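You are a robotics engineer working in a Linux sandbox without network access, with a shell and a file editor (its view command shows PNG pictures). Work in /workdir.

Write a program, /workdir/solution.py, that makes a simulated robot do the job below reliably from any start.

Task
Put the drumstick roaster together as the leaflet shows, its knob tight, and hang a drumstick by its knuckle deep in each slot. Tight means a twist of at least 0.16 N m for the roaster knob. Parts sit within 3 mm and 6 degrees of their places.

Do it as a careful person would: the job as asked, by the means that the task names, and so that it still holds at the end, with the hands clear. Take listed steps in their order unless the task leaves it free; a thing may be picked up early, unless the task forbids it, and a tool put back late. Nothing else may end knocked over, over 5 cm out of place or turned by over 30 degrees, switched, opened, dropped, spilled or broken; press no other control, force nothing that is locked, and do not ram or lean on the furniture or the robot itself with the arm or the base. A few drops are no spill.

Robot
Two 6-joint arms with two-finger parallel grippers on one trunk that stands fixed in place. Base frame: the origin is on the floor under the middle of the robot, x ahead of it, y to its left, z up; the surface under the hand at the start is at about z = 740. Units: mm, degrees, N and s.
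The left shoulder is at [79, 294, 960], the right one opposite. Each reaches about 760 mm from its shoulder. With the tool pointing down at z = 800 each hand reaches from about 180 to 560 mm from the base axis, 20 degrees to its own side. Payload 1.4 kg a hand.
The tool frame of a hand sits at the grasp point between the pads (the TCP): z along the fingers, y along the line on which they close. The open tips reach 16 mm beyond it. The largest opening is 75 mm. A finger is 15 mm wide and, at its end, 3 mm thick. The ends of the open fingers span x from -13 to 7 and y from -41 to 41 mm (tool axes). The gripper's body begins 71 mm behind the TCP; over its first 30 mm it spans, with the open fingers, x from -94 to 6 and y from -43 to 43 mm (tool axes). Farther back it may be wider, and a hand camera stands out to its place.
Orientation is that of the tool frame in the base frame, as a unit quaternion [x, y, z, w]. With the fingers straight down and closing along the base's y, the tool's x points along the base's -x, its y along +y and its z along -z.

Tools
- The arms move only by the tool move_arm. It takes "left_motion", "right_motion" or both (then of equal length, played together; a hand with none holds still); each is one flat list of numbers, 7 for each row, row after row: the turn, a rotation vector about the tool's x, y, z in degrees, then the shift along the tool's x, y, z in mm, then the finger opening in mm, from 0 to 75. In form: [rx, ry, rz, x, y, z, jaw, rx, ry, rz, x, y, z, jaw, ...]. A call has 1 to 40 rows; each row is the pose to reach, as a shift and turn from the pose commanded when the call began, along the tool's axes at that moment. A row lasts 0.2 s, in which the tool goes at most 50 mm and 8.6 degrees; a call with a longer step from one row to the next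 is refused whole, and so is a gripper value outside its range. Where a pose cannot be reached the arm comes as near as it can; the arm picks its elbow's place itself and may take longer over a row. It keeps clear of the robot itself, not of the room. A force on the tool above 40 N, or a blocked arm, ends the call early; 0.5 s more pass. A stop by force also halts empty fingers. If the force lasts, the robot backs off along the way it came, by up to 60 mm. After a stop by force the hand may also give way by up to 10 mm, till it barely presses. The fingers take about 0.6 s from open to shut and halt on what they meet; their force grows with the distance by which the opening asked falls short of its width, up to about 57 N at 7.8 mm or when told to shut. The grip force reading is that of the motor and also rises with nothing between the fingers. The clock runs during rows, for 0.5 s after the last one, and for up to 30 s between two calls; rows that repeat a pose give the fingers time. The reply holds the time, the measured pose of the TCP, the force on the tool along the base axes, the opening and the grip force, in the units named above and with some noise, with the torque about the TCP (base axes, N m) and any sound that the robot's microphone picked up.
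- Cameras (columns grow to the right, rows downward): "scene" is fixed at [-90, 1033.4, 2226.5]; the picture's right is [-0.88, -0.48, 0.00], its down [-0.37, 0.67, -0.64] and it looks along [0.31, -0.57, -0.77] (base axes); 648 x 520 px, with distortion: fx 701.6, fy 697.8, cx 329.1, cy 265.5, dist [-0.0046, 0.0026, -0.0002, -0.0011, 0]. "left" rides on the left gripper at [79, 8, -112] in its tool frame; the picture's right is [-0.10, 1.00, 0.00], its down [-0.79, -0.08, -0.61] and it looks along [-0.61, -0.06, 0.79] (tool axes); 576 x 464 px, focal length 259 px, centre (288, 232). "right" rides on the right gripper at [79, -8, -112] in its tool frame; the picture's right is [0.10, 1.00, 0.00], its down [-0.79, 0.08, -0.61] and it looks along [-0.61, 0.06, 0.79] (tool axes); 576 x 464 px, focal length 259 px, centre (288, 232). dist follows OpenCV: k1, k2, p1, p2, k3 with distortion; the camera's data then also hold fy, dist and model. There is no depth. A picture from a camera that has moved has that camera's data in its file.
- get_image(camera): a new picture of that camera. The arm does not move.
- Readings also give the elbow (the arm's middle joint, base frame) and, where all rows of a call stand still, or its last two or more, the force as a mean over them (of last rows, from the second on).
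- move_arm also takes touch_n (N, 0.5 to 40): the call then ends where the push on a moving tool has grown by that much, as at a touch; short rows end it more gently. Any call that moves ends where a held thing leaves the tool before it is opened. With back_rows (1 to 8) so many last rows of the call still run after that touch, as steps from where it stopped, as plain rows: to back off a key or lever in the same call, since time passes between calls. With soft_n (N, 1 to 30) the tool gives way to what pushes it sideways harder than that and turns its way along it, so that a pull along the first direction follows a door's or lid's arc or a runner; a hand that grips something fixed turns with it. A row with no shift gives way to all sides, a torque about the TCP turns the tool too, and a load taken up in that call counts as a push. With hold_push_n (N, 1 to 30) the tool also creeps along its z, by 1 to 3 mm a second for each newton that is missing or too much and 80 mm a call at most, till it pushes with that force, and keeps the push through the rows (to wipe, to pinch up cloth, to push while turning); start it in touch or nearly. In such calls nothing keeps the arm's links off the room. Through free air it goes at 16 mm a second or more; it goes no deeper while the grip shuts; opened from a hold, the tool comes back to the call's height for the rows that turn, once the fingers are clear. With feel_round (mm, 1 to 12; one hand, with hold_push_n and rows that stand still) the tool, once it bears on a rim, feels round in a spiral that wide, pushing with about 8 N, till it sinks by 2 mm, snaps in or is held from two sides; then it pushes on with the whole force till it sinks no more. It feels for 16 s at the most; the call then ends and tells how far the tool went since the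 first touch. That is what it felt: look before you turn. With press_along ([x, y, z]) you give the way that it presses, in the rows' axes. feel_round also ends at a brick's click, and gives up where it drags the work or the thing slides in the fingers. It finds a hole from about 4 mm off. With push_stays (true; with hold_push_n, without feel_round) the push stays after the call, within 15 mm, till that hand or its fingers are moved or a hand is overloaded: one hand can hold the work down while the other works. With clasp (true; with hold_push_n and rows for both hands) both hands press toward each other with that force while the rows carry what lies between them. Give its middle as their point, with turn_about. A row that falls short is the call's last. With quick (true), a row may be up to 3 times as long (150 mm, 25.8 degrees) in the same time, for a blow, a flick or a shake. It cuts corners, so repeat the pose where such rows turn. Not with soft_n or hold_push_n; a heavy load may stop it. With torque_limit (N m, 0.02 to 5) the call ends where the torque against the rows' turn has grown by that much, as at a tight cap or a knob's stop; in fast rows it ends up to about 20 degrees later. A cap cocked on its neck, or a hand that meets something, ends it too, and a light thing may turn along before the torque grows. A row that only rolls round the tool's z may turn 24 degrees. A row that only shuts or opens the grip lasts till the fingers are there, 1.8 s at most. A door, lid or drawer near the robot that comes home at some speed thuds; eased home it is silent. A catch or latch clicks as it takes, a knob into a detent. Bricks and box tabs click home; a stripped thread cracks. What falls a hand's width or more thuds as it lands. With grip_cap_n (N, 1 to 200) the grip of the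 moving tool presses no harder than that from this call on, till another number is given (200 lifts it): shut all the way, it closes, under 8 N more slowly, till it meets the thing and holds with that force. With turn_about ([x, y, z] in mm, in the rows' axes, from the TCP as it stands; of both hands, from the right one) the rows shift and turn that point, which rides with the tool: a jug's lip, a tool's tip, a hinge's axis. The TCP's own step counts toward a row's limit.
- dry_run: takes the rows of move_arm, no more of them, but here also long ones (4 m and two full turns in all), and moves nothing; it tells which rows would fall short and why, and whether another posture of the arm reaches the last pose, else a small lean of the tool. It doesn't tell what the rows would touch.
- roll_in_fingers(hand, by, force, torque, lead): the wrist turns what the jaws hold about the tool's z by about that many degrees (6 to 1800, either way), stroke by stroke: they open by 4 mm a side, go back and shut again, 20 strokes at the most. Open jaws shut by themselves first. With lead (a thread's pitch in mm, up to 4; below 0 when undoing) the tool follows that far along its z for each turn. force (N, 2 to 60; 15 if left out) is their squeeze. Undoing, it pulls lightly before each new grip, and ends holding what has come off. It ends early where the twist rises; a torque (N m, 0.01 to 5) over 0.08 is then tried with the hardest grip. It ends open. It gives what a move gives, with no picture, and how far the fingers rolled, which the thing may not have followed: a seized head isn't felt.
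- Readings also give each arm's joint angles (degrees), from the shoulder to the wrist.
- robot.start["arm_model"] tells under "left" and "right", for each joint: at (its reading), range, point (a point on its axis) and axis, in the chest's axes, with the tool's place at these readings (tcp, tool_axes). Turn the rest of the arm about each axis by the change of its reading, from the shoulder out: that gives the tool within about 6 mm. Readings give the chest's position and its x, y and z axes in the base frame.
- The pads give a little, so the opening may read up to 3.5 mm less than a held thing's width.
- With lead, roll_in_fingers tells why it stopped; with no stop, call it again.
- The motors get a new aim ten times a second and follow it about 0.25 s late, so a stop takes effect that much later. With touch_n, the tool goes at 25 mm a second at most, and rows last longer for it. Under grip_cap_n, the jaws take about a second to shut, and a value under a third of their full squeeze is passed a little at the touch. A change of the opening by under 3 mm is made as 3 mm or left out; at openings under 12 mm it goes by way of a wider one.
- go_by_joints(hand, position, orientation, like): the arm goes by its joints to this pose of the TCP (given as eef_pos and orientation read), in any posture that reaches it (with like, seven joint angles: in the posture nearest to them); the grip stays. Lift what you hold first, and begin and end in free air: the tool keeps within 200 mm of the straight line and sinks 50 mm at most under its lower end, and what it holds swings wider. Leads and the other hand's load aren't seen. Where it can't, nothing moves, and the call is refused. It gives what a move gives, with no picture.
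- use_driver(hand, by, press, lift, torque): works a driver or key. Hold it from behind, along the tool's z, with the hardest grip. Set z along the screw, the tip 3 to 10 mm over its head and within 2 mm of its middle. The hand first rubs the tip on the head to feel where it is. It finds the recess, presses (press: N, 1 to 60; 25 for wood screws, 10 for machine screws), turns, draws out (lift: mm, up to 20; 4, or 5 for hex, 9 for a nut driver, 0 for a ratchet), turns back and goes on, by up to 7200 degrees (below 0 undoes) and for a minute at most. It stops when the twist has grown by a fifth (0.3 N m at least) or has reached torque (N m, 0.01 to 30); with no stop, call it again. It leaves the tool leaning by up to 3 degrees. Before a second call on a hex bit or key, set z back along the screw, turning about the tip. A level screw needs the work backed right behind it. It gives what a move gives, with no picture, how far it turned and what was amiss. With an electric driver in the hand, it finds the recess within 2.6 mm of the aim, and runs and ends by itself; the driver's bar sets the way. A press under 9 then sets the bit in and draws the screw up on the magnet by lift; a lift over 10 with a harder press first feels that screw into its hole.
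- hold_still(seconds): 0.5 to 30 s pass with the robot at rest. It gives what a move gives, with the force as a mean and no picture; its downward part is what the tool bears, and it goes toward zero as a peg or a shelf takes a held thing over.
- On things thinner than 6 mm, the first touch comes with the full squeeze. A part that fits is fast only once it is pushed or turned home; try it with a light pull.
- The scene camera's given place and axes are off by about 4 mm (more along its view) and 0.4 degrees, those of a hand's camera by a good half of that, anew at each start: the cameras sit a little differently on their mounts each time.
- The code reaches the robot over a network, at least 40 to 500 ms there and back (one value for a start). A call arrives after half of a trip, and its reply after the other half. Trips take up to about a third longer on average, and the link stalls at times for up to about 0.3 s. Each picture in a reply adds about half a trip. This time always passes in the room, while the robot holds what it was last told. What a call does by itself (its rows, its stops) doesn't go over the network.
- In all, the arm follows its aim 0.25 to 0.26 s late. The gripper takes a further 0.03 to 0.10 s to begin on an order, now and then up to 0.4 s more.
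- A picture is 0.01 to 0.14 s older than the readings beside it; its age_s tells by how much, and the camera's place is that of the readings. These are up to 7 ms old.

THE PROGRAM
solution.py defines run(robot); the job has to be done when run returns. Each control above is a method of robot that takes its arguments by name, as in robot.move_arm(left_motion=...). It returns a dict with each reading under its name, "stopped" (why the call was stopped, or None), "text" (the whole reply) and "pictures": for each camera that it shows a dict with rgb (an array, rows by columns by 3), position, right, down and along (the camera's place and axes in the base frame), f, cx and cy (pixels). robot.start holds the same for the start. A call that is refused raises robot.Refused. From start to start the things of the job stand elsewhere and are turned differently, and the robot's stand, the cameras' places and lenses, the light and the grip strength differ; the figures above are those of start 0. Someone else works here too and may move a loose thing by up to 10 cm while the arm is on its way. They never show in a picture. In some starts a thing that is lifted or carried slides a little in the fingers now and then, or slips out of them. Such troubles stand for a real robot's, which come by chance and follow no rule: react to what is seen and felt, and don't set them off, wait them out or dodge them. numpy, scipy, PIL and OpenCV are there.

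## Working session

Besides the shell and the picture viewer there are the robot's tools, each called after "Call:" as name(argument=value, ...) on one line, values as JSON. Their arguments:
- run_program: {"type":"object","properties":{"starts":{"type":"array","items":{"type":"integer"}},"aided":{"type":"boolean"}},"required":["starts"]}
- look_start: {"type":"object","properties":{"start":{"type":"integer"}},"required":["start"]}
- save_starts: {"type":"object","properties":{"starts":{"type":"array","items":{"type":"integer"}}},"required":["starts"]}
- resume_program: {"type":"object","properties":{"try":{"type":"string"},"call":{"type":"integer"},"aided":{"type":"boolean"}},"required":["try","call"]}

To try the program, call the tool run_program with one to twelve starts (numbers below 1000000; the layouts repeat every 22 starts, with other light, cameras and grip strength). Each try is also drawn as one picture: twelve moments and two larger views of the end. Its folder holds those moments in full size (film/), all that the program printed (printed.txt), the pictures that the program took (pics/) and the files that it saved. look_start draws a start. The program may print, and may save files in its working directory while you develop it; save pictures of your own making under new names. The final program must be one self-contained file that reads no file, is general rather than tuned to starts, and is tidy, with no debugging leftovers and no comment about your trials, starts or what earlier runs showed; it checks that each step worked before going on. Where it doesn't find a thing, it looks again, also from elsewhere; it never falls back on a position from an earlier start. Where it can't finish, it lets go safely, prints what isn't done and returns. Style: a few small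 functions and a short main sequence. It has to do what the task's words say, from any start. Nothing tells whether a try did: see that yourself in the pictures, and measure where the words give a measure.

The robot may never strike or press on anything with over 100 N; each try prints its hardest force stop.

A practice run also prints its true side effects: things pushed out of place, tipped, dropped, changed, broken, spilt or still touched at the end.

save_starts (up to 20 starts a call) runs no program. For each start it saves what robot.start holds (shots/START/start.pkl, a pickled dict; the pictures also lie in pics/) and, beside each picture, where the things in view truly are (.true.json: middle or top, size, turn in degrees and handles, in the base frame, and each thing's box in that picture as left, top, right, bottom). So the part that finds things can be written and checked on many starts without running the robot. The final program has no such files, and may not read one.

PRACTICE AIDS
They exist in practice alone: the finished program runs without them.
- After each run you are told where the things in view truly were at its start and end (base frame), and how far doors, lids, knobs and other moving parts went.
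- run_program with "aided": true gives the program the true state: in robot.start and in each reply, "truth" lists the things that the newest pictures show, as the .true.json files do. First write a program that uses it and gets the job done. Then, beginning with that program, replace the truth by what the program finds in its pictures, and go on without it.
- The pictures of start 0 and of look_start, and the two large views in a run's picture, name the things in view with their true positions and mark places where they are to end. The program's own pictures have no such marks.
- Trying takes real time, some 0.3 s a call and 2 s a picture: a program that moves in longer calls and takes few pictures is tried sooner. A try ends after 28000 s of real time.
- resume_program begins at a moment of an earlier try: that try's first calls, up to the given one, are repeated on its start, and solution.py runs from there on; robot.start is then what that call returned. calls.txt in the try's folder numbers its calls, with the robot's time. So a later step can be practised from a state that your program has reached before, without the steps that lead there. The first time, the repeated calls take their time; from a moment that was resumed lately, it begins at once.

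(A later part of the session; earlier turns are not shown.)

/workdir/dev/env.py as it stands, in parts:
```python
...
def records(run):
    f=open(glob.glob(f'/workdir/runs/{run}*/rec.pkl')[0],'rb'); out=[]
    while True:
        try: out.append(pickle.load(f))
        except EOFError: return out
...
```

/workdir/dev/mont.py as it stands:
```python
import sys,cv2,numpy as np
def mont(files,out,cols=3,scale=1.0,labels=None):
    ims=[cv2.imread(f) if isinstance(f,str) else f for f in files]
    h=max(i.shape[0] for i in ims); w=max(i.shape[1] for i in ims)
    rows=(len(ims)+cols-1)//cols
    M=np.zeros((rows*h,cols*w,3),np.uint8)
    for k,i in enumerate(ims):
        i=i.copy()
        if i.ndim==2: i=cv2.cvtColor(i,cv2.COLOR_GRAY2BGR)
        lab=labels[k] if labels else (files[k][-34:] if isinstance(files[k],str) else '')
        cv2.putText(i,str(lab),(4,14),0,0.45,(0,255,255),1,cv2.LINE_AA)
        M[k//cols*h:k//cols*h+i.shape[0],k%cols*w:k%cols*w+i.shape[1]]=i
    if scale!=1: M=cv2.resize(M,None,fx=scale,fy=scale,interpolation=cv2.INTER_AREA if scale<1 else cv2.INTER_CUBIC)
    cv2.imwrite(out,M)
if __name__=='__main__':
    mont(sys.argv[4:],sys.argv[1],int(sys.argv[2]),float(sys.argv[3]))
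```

```bash
cd /workdir && cat src/k_handle.py src/l_build.py dev/tail.py dev/env.py dev/sn.py dev/x1.py dev/x2.py dev/build.sh; ls runs
```

```text
# ---------------------------------------------------------------- looking closely, picking up, putting down

def viewpoint(cell, arm, point, apart_from=None, count=1500):
    """A pose of the tool from which the camera sees the point from nearby, and across the line of sight given."""
    axes = aim(DICE.uniform(0, 60, count), heading(point - arm.chain.base) + DICE.uniform(-80, 80, count), DICE.uniform(-25, 25, count))
    rays = unit(np.c_[DICE.uniform(-0.3, 0.3, count), DICE.uniform(-0.3, 0.2, count), np.ones(count)])
    lengths = DICE.uniform(190, 330, count)
    seen = apply(arm.chain.mount, rays * lengths[:, None])
    tools = pose(point - (axes @ seen[..., None])[..., 0], axes)
    angles, eyes = arm.chain.solve(tools), (tools @ arm.chain.mount)[:, :3, 3]
    costs = lengths / 150 + 3 / np.maximum(joint_room(angles), 0.01) + abs(unit(eyes - point)[:, 2] - 0.45)
    if apart_from is not None:
        costs += 2 * abs(unit((eyes - point)[:, :2]) @ unit(apart_from[:2]))
    order = np.argsort(costs)[:150]
    order = order[costs[order] < 10]
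    for index in order[cell.clearance(arm, angles[order]) > 30]:
        if in_sight(point[None] + 25 * unit(eyes[index] - point), eyes[index], cell.things + [cell.other(arm).hand])[0]:
            return tools[index]
    raise Trouble(f"the {arm.side} camera can't get a view")


def check(body, least=0.4):
    if body.support < least:
        raise Trouble(f"the {body.shape.name} isn't where it was")


def feel_hold(cell, arm, spread=(2, 2, 2, 2)):
    """Find out from the hand's camera how the held thing sits in the fingers."""
    view, body = arm.look(), arm.held
    view.spread = VIEW_SPREAD / 20
    fit(body, [view], cell.scenery(body), spread)
    log('hold', body.shape.name, body.support, difference(arm.tool @ arm.hold, body.pose), arm.width); snap('hold', [view], [body], cell)
    arm.hold = inverse(arm.tool) @ body.pose


def pick(cell, arm, body, tool, force=200):
    """Look at the body again, grip it and lift it a little."""
    grip, views = inverse(body.pose) @ tool, []
    arm.grip(OPEN)
    for stop in (viewpoint(cell, arm, body.middle), tool @ pose(-BACK * UP)):
        cell.go(arm, stop)
        views.append(arm.look())
    was = body.pose
    views[0].spread, views[1].spread = 2 * VIEW_SPREAD, VIEW_SPREAD / 20
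    fit(body, views, cell.scenery(body), (3, 1.5, 0.5 if tilt(body.pose) < 3 else 2, 2))
    log('pick', body.shape.name, body.support, difference(was, body.pose)); snap('pick', views, [body], cell)
    check(body)
    tool = body.pose @ grip
    arm.grip(ajar(body.shape))
    arm.settle(tool @ pose(-30 * UP), within=(2, 3))
    arm.settle(tool, size=2.4, within=(2, 2), tries=2)
    log('at grip', difference(tool, arm.tool), arm.force)
    arm.grip(0, force)
    log('gripped', arm.width, difference(tool, arm.tool), arm.force)
    arm.held, arm.hold = body, inverse(arm.tool) @ moved(body.pose, tool[:3, 1] * ((arm.tool[:3, 3] - tool[:3, 3]) @ tool[:3, 1]))
    arm.slide(moved(arm.tool, 30 * UP), pace=8)
    feel_hold(cell, arm)


def release(cell, arm):
    """Open the hand and draw it back."""
    arm.grip(ajar(arm.held.shape))
    arm.held, arm.droop = None, DROOP
    arm.slide(arm.tool @ pose(-BACK * UP))


# ---------------------------------------------------------------- putting the roaster together

# For each part: the part that it goes in or on, and its height in that one's frame when it
# is over it, when it enters, and when it is home.
SEATS = {POST: (PAN, 36, 35, 4), CUP: (POST, 181, 167, 33.7), LID: (POST, 181, 167, 59.2),
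         TUBE: (POST, 181, 167, 80.2), WHEEL: (POST, 181, 167, 150.2), KNOB: (POST, 181, 181, 168.2)}
DROPS = (0, 10, 20, 30, 40, 50)


def look_with_both(cell, arm, bodies, spreads):
    """Fit these bodies to a picture from each hand; the other arm's camera is the fixed one."""
    views, other = [arm.look(), cell.other(arm).look()], cell.other(arm)
    scenery, priors = cell.scenery(*bodies) + [arm.hand, other.hand], [(b.pose, s) for b, s in zip(bodies, spreads)]
    views[0].spread, views[1].spread = 3 * VIEW_SPREAD, VIEW_SPREAD / 10
    for body, spread in zip(bodies, spreads):
        search(body, views, scenery + bodies, spread)
    refine(bodies, views, scenery, priors)
    log('both', [(b.shape.name[-5:], round(float(b.support), 2), b.shown) for b in bodies], *[difference(p[0], b.pose) for p, b in zip(priors, bodies)], 'view', difference(views[0].pose, views[0].fitted))
    snap('both', views, bodies, cell, None, 80)
    if arm.held:
        arm.hold = inverse(arm.tool) @ arm.held.pose


def base_spread(base):
    return np.diag([1.5, 1.5, 1, 0.5, 0.5, 2] if base.shape is POST else [1.5, 1.5, 1, 0.2, 0.2, 1])


def work_down(arm, start, end, radius):
    """Lower the tool with a shiver, circling ever wider, so that what it holds finds its way."""
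    count = int(norm(difference(start, end)[:3]) / 1.2) + 1
    shares = np.linspace(0, 1, count)
    tools = moved(between(start, end, shares), level(40 * np.arange(count)) * radius * shares[:, None])
    arm.shiver(arm.solve(np.vstack([tools, [end] * 3])), np.r_[np.full(count, 2.2), 1.7, 1.2, 0])


def fit_part(cell, shape):
    """Bring a part to its seat."""
    below, over, enters, home = SEATS[shape]
    part, base = cell.all(shape)[0], cell.all(below)[0]
    goal, rise, drops = base.pose @ pose(home * UP), over + 20 - home, DROPS if shape in (CUP, LID, TUBE) else (0,)
    arm, tool, stopover = plan(cell, part, goal, rise, drops)
    log('PLAN', shape.name, arm.side, plan.cost, 'pitch', np.degrees(np.arccos(-tool[2, 2])) * np.sign(-tool[2, 0]), stopover)
    pick(cell, arm, part, tool)
    seat = inverse(base.pose) @ best_way(cell, arm, goal, rise, drops)
    log('drop', seat[2, 3] - home)

    def tool_at(height):
        return base.pose @ pose(height * UP, seat[:3, :3]) @ inverse(arm.hold)

    mouth, hover = apply(base.pose, enters * UP), tool_at(over + 20)
    back = unit((arm.chain.base - mouth) * (1, 1, 0))
    cell.go(arm, moved(hover, back * (shape.radius + 15)))
    cell.go(cell.other(arm), viewpoint(cell, cell.other(arm), mouth, (hover @ arm.chain.mount)[:3, 3] - mouth))
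    look_with_both(cell, arm, [part, base], [own_spread(part, 2, 2, 1.5, 1), base_spread(base)])
    arm.settle(tool_at(over + 14), within=(2, 3))
    look_with_both(cell, arm, [part, base], [own_spread(part, 1, 1, 1, 1), base_spread(base) / 2])
    arm.settle(tool_at(enters + 8))
    log('hover', difference(tool_at(enters + 8), arm.tool), 'droop', arm.droop)
    checkpoint(cell, 'hover ' + shape.name)
    work_down(arm, tool_at(enters + 8), tool_at(enters - 14), 2)
    log('entered', difference(tool_at(enters - 14), arm.tool), arm.force)
    arm.slide(tool_at(seat[2, 3] - 2), pace=8)
    log('down', difference(tool_at(seat[2, 3]), arm.tool), arm.force)
    release(cell, arm)
    part.pose = base.pose @ pose(home * UP, seat[:3, :3])
    look_with_both(cell, arm, [part, base], [own_spread(part, 1, 4, 1.5, 2), base_spread(base)])
    log('SEAT', difference(base.pose @ pose(home * UP, seat[:3, :3]), part.pose))
    checkpoint(cell, 'done ' + shape.name)



# ======== dev tail
import pickle as _pk, sys as _sys, time as _time, os as _os, io as _io, traceback as _tb
np.set_printoptions(precision=2,suppress=True,linewidth=190)
_G=globals()
class _P(_pk.Pickler):
    def persistent_id(s,o):
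        if isinstance(o,_Rec): return ('robot',)
        if isinstance(o,(Shape,Body)):
            for k,v in _G.items():
                if v is o and k.isupper(): return ('g',k)
        if isinstance(o,type) and _G.get(o.__name__) is o and o.__module__==Arm.__module__: return ('g',o.__name__)
    def reducer_override(s,o):
        t=type(o)
        if t.__module__==Arm.__module__ and _G.get(t.__name__) is t:
            d=dict(o.__dict__)
            if t is View: d.pop('logs',0); d.pop('field',0)
            if t is Shape: d['templates']={}
            if t is Scan: d['maps']={}
            if t is Outline or t is Prism or t is Turned: pass
            return (object.__new__,(t,),d)
        return NotImplemented
def _dump(o,f):
    with open(f,'wb') as h: _P(h).dump(o)
def _load(f,robot=None):
    class U(_pk.Unpickler):
        def persistent_load(s,i): return robot if i[0]=='robot' else _G[i[1]]
    return U(open(f,'rb')).load()
class _Rec:
    def __init__(s,robot):
        s.r=robot; s.start=robot.start; s.Refused=robot.Refused; s.n=0; s.last=robot.start; s.t=robot.start.get('time',0); s.truth=robot.start.get('truth'); s.f=open('rec.pkl','wb'); _pk.dump(('start',{},dict(robot.start)),s.f)
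    def __getattr__(s,name):
        def call(**k):
            r=getattr(s.r,name)(**k); s.n+=1; s.last=r; s.t=r.get('time',s.t); s.truth=r.get('truth') or s.truth
            _pk.dump((name,k,dict(r)),s.f); s.f.flush()
            if 'sound' in r['text'] or 'heard' in r['text']: log('SOUND',[l for l in r['text'].split('\n') if 'sound' in l or 'heard' in l])
            return r
        return call
_LOG=None; _R=None
def log(*a):
    global _LOG
    if _LOG is None: _LOG=open('log.txt','w')
    print(f'[{_R.n} {_R.t:.0f}s {_time.process_time():.0f}c]' if _R else '',*[round(float(x),2) if isinstance(x,(float,np.floating)) else x for x in a],file=_LOG,flush=True)
def checkpoint(cell,tag):
    _dump((cell,tag,_R.n),f'cp_{_R.n}.pkl'); log('CHECKPOINT',tag,'call',_R.n)
def _begin(robot,cp=None):
    global _R
    _R=_Rec(robot)
    if cp:
        cell,tag,_R.n=_load(cp,_R); return cell
    return Cell(_R)
def draw(view,bodies,around=None,size=None,out=420,scenery=(),fitted=True,plain=False):
    keep=view.pose
    if fitted and hasattr(view,'fitted'): view.pose=view.fitted
    b=bodies[0]; c=view.project(b.middle if around is None else np.array(around,float)); r=size or b.shape.reach*1.1
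    r=r*view.focal/max(20,((b.middle if around is None else around)-view.eye)@view.pose[:3,2]); k=out/(2*r)
    M=np.array([[-k,0,out/2+k*c[0]],[0,-k,out/2+k*c[1]]])
    im=cv2.warpAffine(view.rgb[:,:,::-1].copy(),M,(out,out),flags=cv2.INTER_CUBIC); im=(255*(im/255.)**0.6).astype(np.uint8)
    for b in ([] if plain else bodies):
        t=Trace(view,b,[*scenery,*bodies],3)
        for p,s in zip(t.pixels,t.support()):
            q=M@np.r_[p,1]; cv2.circle(im,(int(q[0]*16),int(q[1]*16)),16,(0,255,255) if s>0.35 else (255,0,255),-1,cv2.LINE_AA,4)
    view.pose=keep
    return im
def snap(tag,views,bodies,cell,around=None,size=None):
    if _R is None: return
    _os.makedirs('snap',exist_ok=True); name=f'snap/{_R.n:04d}_{tag}'
    cv2.imwrite(name+'.jpg',np.hstack([draw(v,bodies,around,size or max(50,bodies[0].shape.reach*1.2),360,cell.scenery(*bodies)) for v in views]))
    _dump((views,bodies,cell.scenery(*bodies)),name+'.pkl')
import sys,pickle,glob,json,time,os
exec(compile(''.join(open(f).read() for f in sorted(glob.glob('/workdir/src/*.py'))+['/workdir/dev/tail.py']),'/tmp/all.py','exec'))
open('/tmp/all.py','w').write(''.join(open(f).read() for f in sorted(glob.glob('/workdir/src/*.py'))+['/workdir/dev/tail.py']))
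sys.path.insert(0,'/workdir/dev')
from mont import mont
_LOG=sys.stdout
Chain.frame=np.eye(4)
load=_load; dump=_dump
def truth(s):
    T={}
    for k in (s%22,s%22+22):
      for f in glob.glob(f'/workdir/shots/{k}/pics/*.true.json'):
        for t in json.load(open(f))['things']: T[(t['name'],tuple(t['centre']))]=t
    return list(T.values())
def root(*a): return np.diag(np.array(a,float))
class Mock:
    class Refused(Exception): pass
    def __init__(s,n):
        s.start=pickle.load(open(f'/workdir/shots/{n}/start.pkl','rb')); s.T={k:read_pose(s.start,k) for k in('left','right')}; s.w={'left':75,'right':75}; s.t=0; s.n=0; s.pics=0
        s.ch={k:Chain(s.start,k) for k in s.T}
    def reply(s):
        r={'stopped':None,'text':'','time':s.t}
        for k,T in s.T.items(): r.update({k+'_eef_pos':T[:3,3],k+'_orientation':Rotation.from_matrix(T[:3,:3]).as_quat(),k+'_grip_width':s.w[k],k+'_wrist_force':[0,0,0],k+'_torque':[0,0,0],k+'_gripper_force':0})
        return r
    def move_arm(s,**k):
        s.n+=1
        for side in s.T:
            if side+'_motion' in k:
                R=np.array(k[side+'_motion']).reshape(-1,7); P=pose(R[:,3:6],turn(R[:,:3])); Q=np.concatenate([np.eye(4)[None],P]); D=inverse(Q[:-1])@Q[1:]
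                assert len(R)<=40 and norm(D[:,:3,3],axis=1).max()<=50 and norm(turn_vector(D),axis=1).max()<=8.6,(norm(D[:,:3,3],axis=1).max(),norm(turn_vector(D),axis=1).max())
                s.T[side]=s.T[side]@P[-1]; s.w[side]=R[-1,6]; s.t+=len(R)*.2+.8
        return s.reply()
    def get_image(s,camera):
        s.pics+=1; C=s.T[camera]@s.ch[camera].mount
        return {'text':'','pictures':{camera:{**s.start['pictures'][camera],'position':C[:3,3],'right':C[:3,0],'down':C[:3,1],'along':C[:3,2]}}}
def near(views,p,n=3): 
    vs=[v for v in views if v.inside(v.project(p),20) and in_sight(p[None],v.eye,[v.hand])[0]]
    return sorted(vs,key=lambda v:norm(v.eye-p))[:n]
def defaults(f):
    import inspect; return {k:v.default for k,v in inspect.signature(f).parameters.items()}
NAMES={'roaster pan':PAN,'roaster post':POST,'smoke cup':CUP,'smoke cup lid':LID,'spacer tube':TUBE,'slotted wheel':WHEEL,'roaster knob':KNOB,'post holder':HOLDER,'sheet pan':TRAY}
def true_bodies(s):
    return {NAMES[t['name']]:Body(NAMES[t['name']],pose((*t['centre'][:2],t['foot_top_z'][0]),spin(t['yaw']))) for t in truth(s) if t['name'] in NAMES and t['tilt']<2}
def records(run):
    f=open(glob.glob(f'/workdir/runs/{run}*/rec.pkl')[0],'rb'); out=[]
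    while True:
        try: out.append(pickle.load(f))
        except EOFError: return out
def joint_log(run,side='right'):
    R=records(run); st=R[0][2]; ch=Chain(st,side); cmd=read_pose(st,side); q0=ch.solve(cmd); out=[]
    for n,(name,k,r) in enumerate(R):
        if name=='move_arm' and side+'_motion' in k:
            M=np.array(k[side+'_motion']).reshape(-1,7); P=cmd@pose(M[:,3:6],turn(M[:,:3])); cmd=P[-1]; q=ch.solve(read_pose(r,side))
            out.append((n,ch.solve(P),q0,q,r)); q0=q
    return out
import sys,glob,cv2,numpy as np
fs=[f for p in sys.argv[2:] for f in sorted(glob.glob(f'/workdir/runs/{sys.argv[1]}*/snap/{p}.jpg'))]
T=[]
for f in fs:
    im=cv2.imread(f)
    for k in range(0,im.shape[1],360):
        t=im[:,k:k+360].copy(); cv2.putText(t,f.split('/')[3][4:]+' '+f.split('/')[-1][:-4],(3,14),0,.5,(0,0,255),1); T.append(t)
n=4 if len(T)>3 else len(T)
T+=[T[0]*0]*(-len(T)%n)
cv2.imwrite('/workdir/viz/m1.png',np.vstack([np.hstack(T[i:i+n]) for i in range(0,len(T),n)]))
def show(cell):
    for b in cell.things: log('  ',b.shape.name,b.place,tilt(b.pose),heading(b.pose[:,0]),b.support)
def run(robot):
    cell=_begin(robot,'/workdir/runs/013_start13/cp_36.pkl')
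    for a in cell.arms: a.droop=DROOP
    for sh in (POST,CUP,LID,TUBE,WHEEL): fit_part(cell,sh)
def run(robot):
    cell=_begin(robot); arm=cell.right; L=cell.left
    def gap():
        (c,r),(o,w)=arm.balls(arm.angles[None],coarse=True),L.balls(L.angles[None],coarse=True)
        d=norm(c[0][:,None]-o[0],axis=-1)-r[:,None]-w; i,j=np.unravel_index(d.argmin(),d.shape)
        (c,r),(o,w)=arm.balls(arm.angles[None]),L.balls(L.angles[None])
        return d.min(),i,j,(norm(c[0][:,None]-o[0],axis=-1)-r[:,None]-w).min()
    def anchor(a):
        T=a.chain.as_read(a.read); r=_R.go_by_joints(hand=a.side,position=T[:3,3].tolist(),orientation=Rotation.from_matrix(T[:3,:3]).as_quat().tolist()); a.note(r); a.command=T; log('anchor',r['time'],difference(T,a.chain.as_read(a.read)),[l for l in r['text'].split('\n') if not l.startswith(('time','left','right','chest'))])
    rng=np.random.default_rng(2)
    L.slide(pose((430,150,1020),aim(30,-30)),pace=30)
    for k in range(7):
        A=pose((430+rng.normal()*30,-230,1020+rng.normal()*30),aim(rng.uniform(0,50),rng.uniform(-20,80),rng.uniform(-40,40)))
        B=pose((430,150,1020),aim(rng.uniform(10,50),rng.uniform(-90,0),rng.uniform(-30,30)))
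        try:
            arm.slide(A,pace=30); L.slide(B,pace=30); log('sync',difference(A,arm.tool),difference(B,L.tool))
            step=inverse(arm.command)@np.array([moved(arm.command,(0,10*i,0)) for i in range(1,31)])
            rows=np.c_[turn_vector(step),step[:,:3,3],np.full(30,75)].round(3).ravel().tolist()
            if k==0: log(_R.dry_run(right_motion=rows)['text'][:400])
            t=_R.t; r=_R.move_arm(right_motion=rows); arm.note(r); log('dt',r['time']-t,r['stopped'],arm.tool[:3,3],'gap',gap(),[l for l in r['text'].split('\n') if not l.startswith(('time','left','right','chest'))])
            anchor(arm)
        except (Trouble,robot.Refused) as e: log('X',e); arm.command=arm.chain.as_read(arm.read)
#!/bin/bash
# build.sh experiment.py : source parts + dev tail + experiment
cd /workdir; cat src/*.py dev/tail.py $1 > solution.py; python -m py_compile solution.py && wc -l solution.py
002_start1
004_start0
005_start0
006_start0
006_start7
007_start0
008_start0
009_start0
010_start0
011_start0
012_start19
012_start2
012_start3
012_start9
013_start13
014_start13
014_start4
015_start0
015_start13
016_start0
016_start13
017_start13
018_start4
```

View /workdir/start0/pics/000_scene.png

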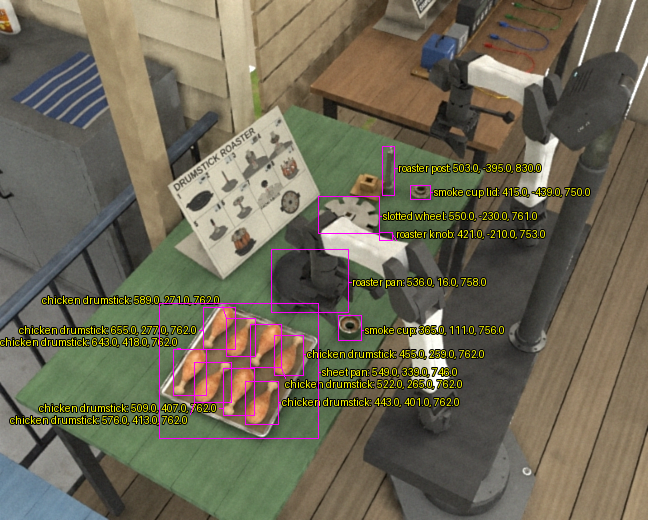

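```bash
cd /workdir && cat runs/017_start13/log.txt | cut -c1-220; ls runs/017_start13; tail -30 runs/017_start13/calls.txt | cut -c1-200
```

```text
[36 69s 1c] PLAN roaster post right 0.96 pitch 29.81 None
[41 77s 1c] pick roaster post 0.61 [-0.3   0.35  0.22  0.01  0.16 -1.  ]
[46 88s 1c] at grip [ 0.18 -0.51  1.63 -0.03 -0.02 -0.2 ] [ 1.6 -0.2 -0.2]
[47 89s 1c] gripped 15.5 [ 1.09 -0.01  1.52 -0.03 -0.02 -0.2 ] [-1.1 -0.2  0.5]
[49 91s 2c] hold roaster post 0.31 [-7.85  2.31 -0.78  1.72  4.    0.37] 14.4
[49 91s 2c] drop -0.0
[53 101s 2c] both [(' post', 0.4, 423), ('r pan', 0.64, 1075)] [-8.08 -5.69  0.06 -3.16  1.63  0.84] [-0.72 -1.12  0.59  0.18 -0.01 -1.32] view [ 0.45 -1.31  0.26 -0.04  0.1   0.02]
[59 112s 3c] both [(' post', 0.43, 363), ('r pan', 0.6, 1024)] [-2.59  3.36 -0.49  1.72  1.03  0.39] [ 0.21 -0.12 -0.2   0.01 -0.    0.12] view [ 0.32 -0.97 -0.36 -0.05  0.11 -0.04]
[62 122s 3c] hover [ 1.53 -0.38 -0.5  -0.1  -0.19  0.05] droop [ 0.01 -0.6  -0.43 -1.15 -0.13  0.03]
[62 122s 3c] CHECKPOINT hover roaster post call 62
[63 127s 3c] entered [ 3.13  0.9   8.95 -0.   -1.16 -0.17] [-1.5 -0.4 -0.9]
[64 129s 3c] down [13.74  1.37 23.59  0.45 -4.38 -0.17] [-1.4 -0.3  5.4]
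[68 133s 3c] both [(' post', 0.19, 354), ('r pan', 0.61, 940)] [ 5.34  0.72  1.9   0.29 -2.54  0.  ] [ 0.49  0.45  0.13  0.03 -0.03 -0.02] view [ 0.8  -1.04 -0.31  0.    0.04 -0.04]
[68 133s 3c] SEAT [ 4.86  0.27  1.77  0.26 -2.52  0.02]
[68 133s 4c] CHECKPOINT done roaster post call 68
[68 133s 5c] PLAN smoke cup right 3.2 pitch -30.1 None
[73 147s 5c] pick smoke cup 0.7 [-0.88 -0.28  0.3  -0.21  0.46  0.  ]
[80 163s 5c] at grip [ 0.38  0.73 -0.2  -0.09 -0.06 -0.05] [-0.4  1.3 -0.3]
[81 164s 5c] gripped 55.1 [ 0.78  0.62 -0.2  -0.17 -0.14 -0.02] [0.1 0.1 0.6]
[83 166s 5c] hold smoke cup 0.62 [0.62 1.25 0.41 0.04 0.73 0.  ] 55.1
[83 166s 5c] drop 19.99
[87 174s 6c] both [('e cup', 0.67, 550), (' post', 0.18, 221)] [-0.19  0.83  2.74  0.53 -0.35  0.02] [-2.37 -1.65  0.68  0.26 -0.53  0.04] view [-0.24  0.16  2.12  0.15  0.01  0.03]
[92 182s 6c] both [('e cup', 0.66, 598), (' post', 0.27, 309)] [ 0.07 -1.25 -0.56  0.66 -0.01  0.03] [ 0.32  0.84 -0.   -0.05  0.1   0.26] view [-0.03 -0.22  1.2  -0.36  0.07 -0.04]
[95 191s 6c] hover [ 0.76  0.36 -1.86 -0.07  0.2   0.  ] droop [ 0.01  0.08 -0.89  0.03  0.53 -0.18]
[95 191s 6c] CHECKPOINT hover smoke cup call 95
[96 196s 6c] entered [ 1.46 -0.12 -2.   -0.07  0.2   0.  ] [-0.4 -0.8 -0.2]
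[97 200s 7c] down [ 0.61 -0.41  0.08 -0.05 -0.32  0.24] [-0.3 -0.2  0.7]
[101 204s 7c] both [('e cup', 0.26, 419), (' post', 0.23, 388)] [-0.82 -0.86  3.48  0.34  0.03  0.02] [0.46 0.66 0.26 0.51 0.49 1.35] view [-0.16  1.   -0.37 -0.07 -0.2  -0.02]
[101 204s 7c] SEAT [-1.58 -1.19  3.21 -0.17 -0.45 -1.33]
[101 204s 7c] CHECKPOINT done smoke cup call 101
[101 204s 8c] PLAN smoke cup lid right 3.05 pitch -29.93 None
[106 217s 8c] pick smoke cup lid 0.74 [-0.6   1.61  0.18  0.03  0.13 -0.  ]
[111 228s 8c] at grip [ 0.72  0.85  0.72 -0.05  0.04  0.09] [ 1.2 -0.6 -1.2]
[112 229s 8c] gripped 32.9 [ 0.01  0.47  0.31 -0.16  0.23  0.06] [ 1.7 -0.1 -0.6]
[114 231s 8c] hold smoke cup lid 0.71 [-0.67 -0.47  0.28 -0.37  0.83  0.01] 32.9
[114 231s 8c] drop 9.99
[118 238s 9c] both [('p lid', 0.64, 345), (' post', 0.19, 267)] [-0.24 -0.85  1.18 -0.33  0.09 -0.  ] [ 1.77  0.91  0.12 -0.33  0.49 -0.08] view [-0.21 -0.75  0.59 -0.1   0.08 -0.01]
[124 249s 9c] both [('p lid', 0.6, 379), (' post', 0.31, 235)] [ 0.54  0.67  0.23  0.17 -0.21 -0.  ] [-0.17 -0.23 -0.08 -0.01  0.03 -0.44] view [-0.02 -0.52  0.78  0.09 -0.12  0.04]
[128 254s 10c] hover [ 2.18 -8.72 13.47  0.23  0.42 -2.22] droop [ 11.83  -2.82  10.21 -15.04  -0.7  -11.17]
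[128 254s 10c] CHECKPOINT hover smoke cup lid call 128
[129 255s 10c] entered [ 1.66 -8.95 35.46  0.23  0.42 -2.22] [-1.  -1.2 -1. ]
[130 257s 10c] down [ -1.05 -13.94  88.41  -0.12   2.54  -2.83] [3.2 1.2 0.3]
[134 260s 10c] both [('p lid', 0.3, 190), (' post', 0.24, 184)] [-0.24  0.4  -1.93  0.04 -0.42 -0.  ] [-0.13 -0.15 -0.35  0.06  0.02 -0.21] view [ 0.4  -0.21 -0.09 -0.06 -0.09 -0.02]
[134 260s 10c] SEAT [-0.12  0.6  -1.58 -0.01 -0.44  0.21]
[134 260s 10c] CHECKPOINT done smoke cup lid call 134
[134 260s 11c] PLAN spacer tube right 1.47 pitch 30.13 None
[139 273s 12c] pick spacer tube 0.74 [ 1.13 -0.09  0.32 -0.15  0.01 -0.  ]
[147 292s 12c] at grip [ 0.79  0.88 -0.8  -0.12  0.01  0.13] [0.7 0.4 0.3]
[148 293s 12c] gripped 30.0 [ 0.37  0.58 -0.8   0.01 -0.04  0.05] [-0.1  1.3  0. ]
[150 295s 12c] hold spacer tube 0.72 [-0.2   0.12 -0.07  0.09  0.43  0.  ] 30.0
[150 295s 12c] drop 0.0
[154 303s 12c] both [(' tube', 0.71, 259), (' post', 0.24, 236)] [-1.94 -0.13  1.   -0.14  0.61  0.01] [ 1.51  0.58 -0.22 -0.14  0.36  0.24] view [-1.28 -0.09  1.   -0.01 -0.01  0.01]
[159 312s 13c] both [(' tube', 0.73, 259), (' post', 0.22, 269)] [-0.   -0.54 -0.34 -0.13 -0.03 -0.  ] [ 0.05  0.26 -0.05 -0.05 -0.01  0.  ] view [-1.27 -0.4   0.72 -0.11 -0.   -0.02]
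[163 322s 13c] hover [-0.76 -0.18  1.28  0.15 -0.17 -0.22] droop [ 9.29  1.1  -1.43 -0.8  -0.28 -1.34]
[163 322s 13c] CHECKPOINT hover spacer tube call 163
[164 328s 13c] entered [-0.5   1.36 -1.08  0.15  0.19  0.14] [-0.7 -0.7 -0.4]
[165 331s 13c] down [-0.34  0.71  0.88  0.13 -0.5  -0.12] [ 0.4 -0.7  0.2]
[169 335s 13c] both [(' tube', 0.2, 190), (' post', 0.36, 144)] [ -0.48   0.83 -12.05   0.8   -0.1   -0.02] [-1.2  -1.25  0.65  0.35 -0.28  0.71] view [-0.36 -0.11 -0.72 -0.09  0.07  0.  ]
[169 335s 13c] SEAT [  1.09   2.59 -12.69   0.45   0.18  -0.73]
[169 335s 14c] CHECKPOINT done spacer tube call 169
[169 335s 14c] PLAN slotted wheel right 1.63 pitch 29.65 None
[174 343s 14c] pick slotted wheel 0.78 [ 0.65 -0.65 -0.44  0.24  0.39 -0.03]
[182 363s 14c] at grip [-0.53  0.33 -1.7   0.27  0.13 -0.11] [-0.6  0.2 -0.9]
[183 365s 14c] gripped 31.8 [-0.43  0.12 -1.5   0.27  0.13 -0.11] [ 0.7 -0.6  0.2]
[185 367s 14c] hold slotted wheel 0.72 [ 1.44  0.07 -0.14 -0.07  0.02  0.01] 31.8
[185 367s 14c] drop 0.0
[189 375s 16c] both [('wheel', 0.72, 1164), (' post', 0.36, 68)] [ 0.94 -0.54 -0.49 -0.11  0.19 -0.1 ] [-1.86  0.02  0.43 -0.01 -0.61 -0.27] view [ 1.08 -0.28 -0.11 -0.08  0.11 -0.05]
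[195 388s 17c] both [('wheel', 0.69, 1259), (' post', 0.33, 58)] [-0.26  0.15 -0.47  0.1  -0.13  0.03] [-0.15 -0.03  0.04  0.01 -0.06 -0.05] view [ 0.63 -0.32 -0.82  0.03 -0.02 -0.04]
[199 399s 17c] hover [-1.02 -0.66  0.62  0.15 -0.01 -0.15] droop [ 9.32  0.46 -2.83 -2.52 -0.28 -1.47]
[199 399s 17c] CHECKPOINT hover slotted wheel call 199
[200 404s 17c] entered [ 2.59  1.22  0.22 -0.15 -0.05  0.12] [ 1.7  0.3 -4.1]
[201 405s 17c] down [ 0.38  0.16 -3.04 -0.07  0.2  -0.08] [ 1.7  0.8 -4.4]
[205 409s 18c] both [('wheel', 0.21, 1052), (' post', 0.3, 56)] [-0.8  -0.17  2.44  2.1   1.04  2.24] [ 0.24 -0.02  0.28  0.    0.08 -0.  ] view [-0.45  1.19  0.16  0.09  0.    0.1 ]
[205 409s 18c] SEAT [-1.26 -0.14  2.15  2.1   0.95  2.24]
[205 409s 18c] CHECKPOINT done slotted wheel call 205
calls.txt
cp_101.pkl
cp_128.pkl
cp_134.pkl
cp_163.pkl
cp_169.pkl
cp_199.pkl
cp_205.pkl
cp_62.pkl
cp_68.pkl
cp_95.pkl
film
film.png
log.txt
pics
printed.txt
rec.pkl
snap
solution.py
176 348.6 s move_arm
177 351.4 s move_arm
178 354.3 s move_arm
179 357.1 s move_arm
180 359.0 s move_arm
181 360.9 s move_arm
182 362.9 s move_arm
183 364.6 s move_arm
184 366.8 s move_arm
185 367.0 s get_image
186 372.6 s move_arm
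187 375.1 s move_arm
188 375.3 s get_image
189 375.6 s get_image
190 379.4 s move_arm
191 382.1 s move_arm
192 384.9 s move_arm
193 387.6 s move_arm
194 387.9 s get_image
195 388.2 s get_image
196 390.4 s move_arm
197 393.2 s move_arm
198 395.9 s move_arm
199 398.6 s move_arm
200 403.9 s move_arm
201 405.3 s move_arm
202 406.4 s move_arm
203 409.1 s move_arm
204 409.4 s get_image
205 409.7 s get_image
```

```bash
cd /workdir && cat > dev/t18.py <<'EOF'
exec(open('/workdir/dev/env.py').read())
R=records('017_start13')
for n,(name,k,r) in enumerate(R):
    if 118<=n+36<=131:
        rows=[len(v)//7 for kk,v in k.items() if kk.endswith('motion')]
        print(n+36,name,list(k),rows,r.get('time'),r.get('stopped'), np.round(r.get('right_joint angles',[]),1), np.round(r.get('right_eef_pos',[]),1))
        print('    ',[l for l in r['text'].split('\n') if not l.startswith(('time','left','right','chest'))])
print(R[90][2]['text'])
print(R[0][2]['arm_model']['right'] if 'arm_model' in R[0][2] else R[0][2].keys())
EOF
python dev/t18.py
```

```text
118 get_image ['camera'] [] None None [] []
     ['taken']
119 move_arm ['right_motion'] [13] 242.2 None [ 18.5  40.    0.   64.1  73.9 118.3 -93.8] [ 526.  -268.4  961.4]
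     []
120 move_arm ['right_motion'] [10] 244.9 None [ 18.6  39.9   0.   65.1  73.1 118.3 -93.7] [ 524.9 -267.9  958. ]
     []
121 move_arm ['right_motion'] [11] 247.9 None [ 25.1  43.3   0.   57.3  73.6 118.8 -99.3] [ 544.9 -203.6  969.5]
     []
122 move_arm ['right_motion'] [10] 248.8 None [ 26.2  44.5   0.   56.7  73.4 118.5 -99.3] [ 545.1 -192.4  961.6]
     []
123 get_image ['camera'] [] None None [] []
     ['taken']
124 get_image ['camera'] [] None None [] []
     ['taken']
125 move_arm ['right_motion'] [4] 251.0 None [ 26.4  44.5   0.   56.7  73.4 118.5 -99.3] [ 545.  -191.   961.1]
     []
126 move_arm ['right_motion'] [10] 251.9 None [ 26.4  44.5   0.   56.7  73.4 118.5 -99.3] [ 545.  -191.   961.1]
     []
127 move_arm ['right_motion'] [10] 252.9 None [ 26.4  44.5   0.   56.7  73.4 118.5 -99.3] [ 545.  -190.9  961.1]
     []
128 move_arm ['right_motion'] [10] 253.8 None [ 26.4  44.5   0.   56.7  73.4 118.5 -99.3] [ 545.  -190.9  961.1]
     []
129 move_arm ['right_motion'] [22] 254.8 None [ 26.4  44.6   0.   56.7  73.4 118.5 -99.3] [ 545.  -190.8  961.1]
     []
130 move_arm ['right_motion'] [19] 257.4 None [ 26.   46.6   0.   59.6  70.6 118.  -99.1] [ 544.2 -193.3  930.4]
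     []
131 move_arm ['right_motion', 'grip_cap_n'] [1] 258.5 None [ 26.   46.7   0.   59.6  70.6 118.  -99.1] [ 544.3 -193.4  930.4]
     []
time: 251.9
left_eef_pos: [593.5, -18.4, 965.6]
left_orientation: [0.612, 0.629, -0.19, 0.441]
left_wrist_force: [0.1, -1.2, 0.5]
left_torque: [0.03, 0.06, -0.01]
left_grip_width: 75.1
left_gripper_force: 0.1
left_joint angles: [24.4, 46.8, 0.0, 57.5, 26.9, 54.9, -47.6]
left_elbow: [253.1, 212.1, 1141.0]
right_eef_pos: [545.0, -191.0, 961.1]
right_orientation: [0.856, -0.452, 0.225, 0.11]
right_wrist_force: [-1.0, -1.0, -0.6]
right_torque: [0.01, -0.01, -0.04]
right_grip_width: 32.9
right_gripper_force: 55.2
right_joint angles: [26.4, 44.5, 0.0, 56.7, 73.4, 118.5, -99.3]
right_elbow: [243.9, -208.7, 1148.0]
right hand out of reach, approached as far as the arm can: row 1 (row 1: the arm would meet the other arm; short by 23.0 mm and 3.0 degrees)
right joints allow a turn about the tool's z of: [0.0, -10.0]
chest position: [-0.1, -0.0, 960.0]
chest axes: [[1.0, 0.0, 0.0], [0.0, 1.0, 0.0], [0.0, 0.0, 1.0]]
{'at': [-38.48, 5.03, 0.0, 104.42, 70.49, 90.27, -38.26], 'range': [[-148.0, 173.0], [-88.0, 118.0], [0.0, 0.0], [2.0, 175.0], [-88.0, 88.0], [2.0, 178.0], [-118.0, 118.0]], 'point': [[60.0, -300.0, -40.9], [75.7, -312.4, 0.0], [75.7, -312.4, 0.0], [93.8, -326.8, 263.0], [290.3, -483.0, 238.0], [321.2, -507.7, 164.0], [290.2, -483.2, 128.7]], 'axis': [[0.0, 0.0, 1.0], [0.6223, 0.7828, 0.0], [0.0, 0.0, 0.0], [0.6223, 0.7828, 0.0], [0.6223, 0.7828, 0.0], [-0.7828, 0.6223, -0.0011], [-0.0021, -0.0043, -1.0]], 'slides': [False, False, False, False, False, False, False], 'tcp': [246.0, -483.6, -2.2], 'tool_axes': [[-1.0, 0.0039, 0.0021], [0.0039, 1.0, -0.0043], [-0.0021, -0.0043, -1.0]]}
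```

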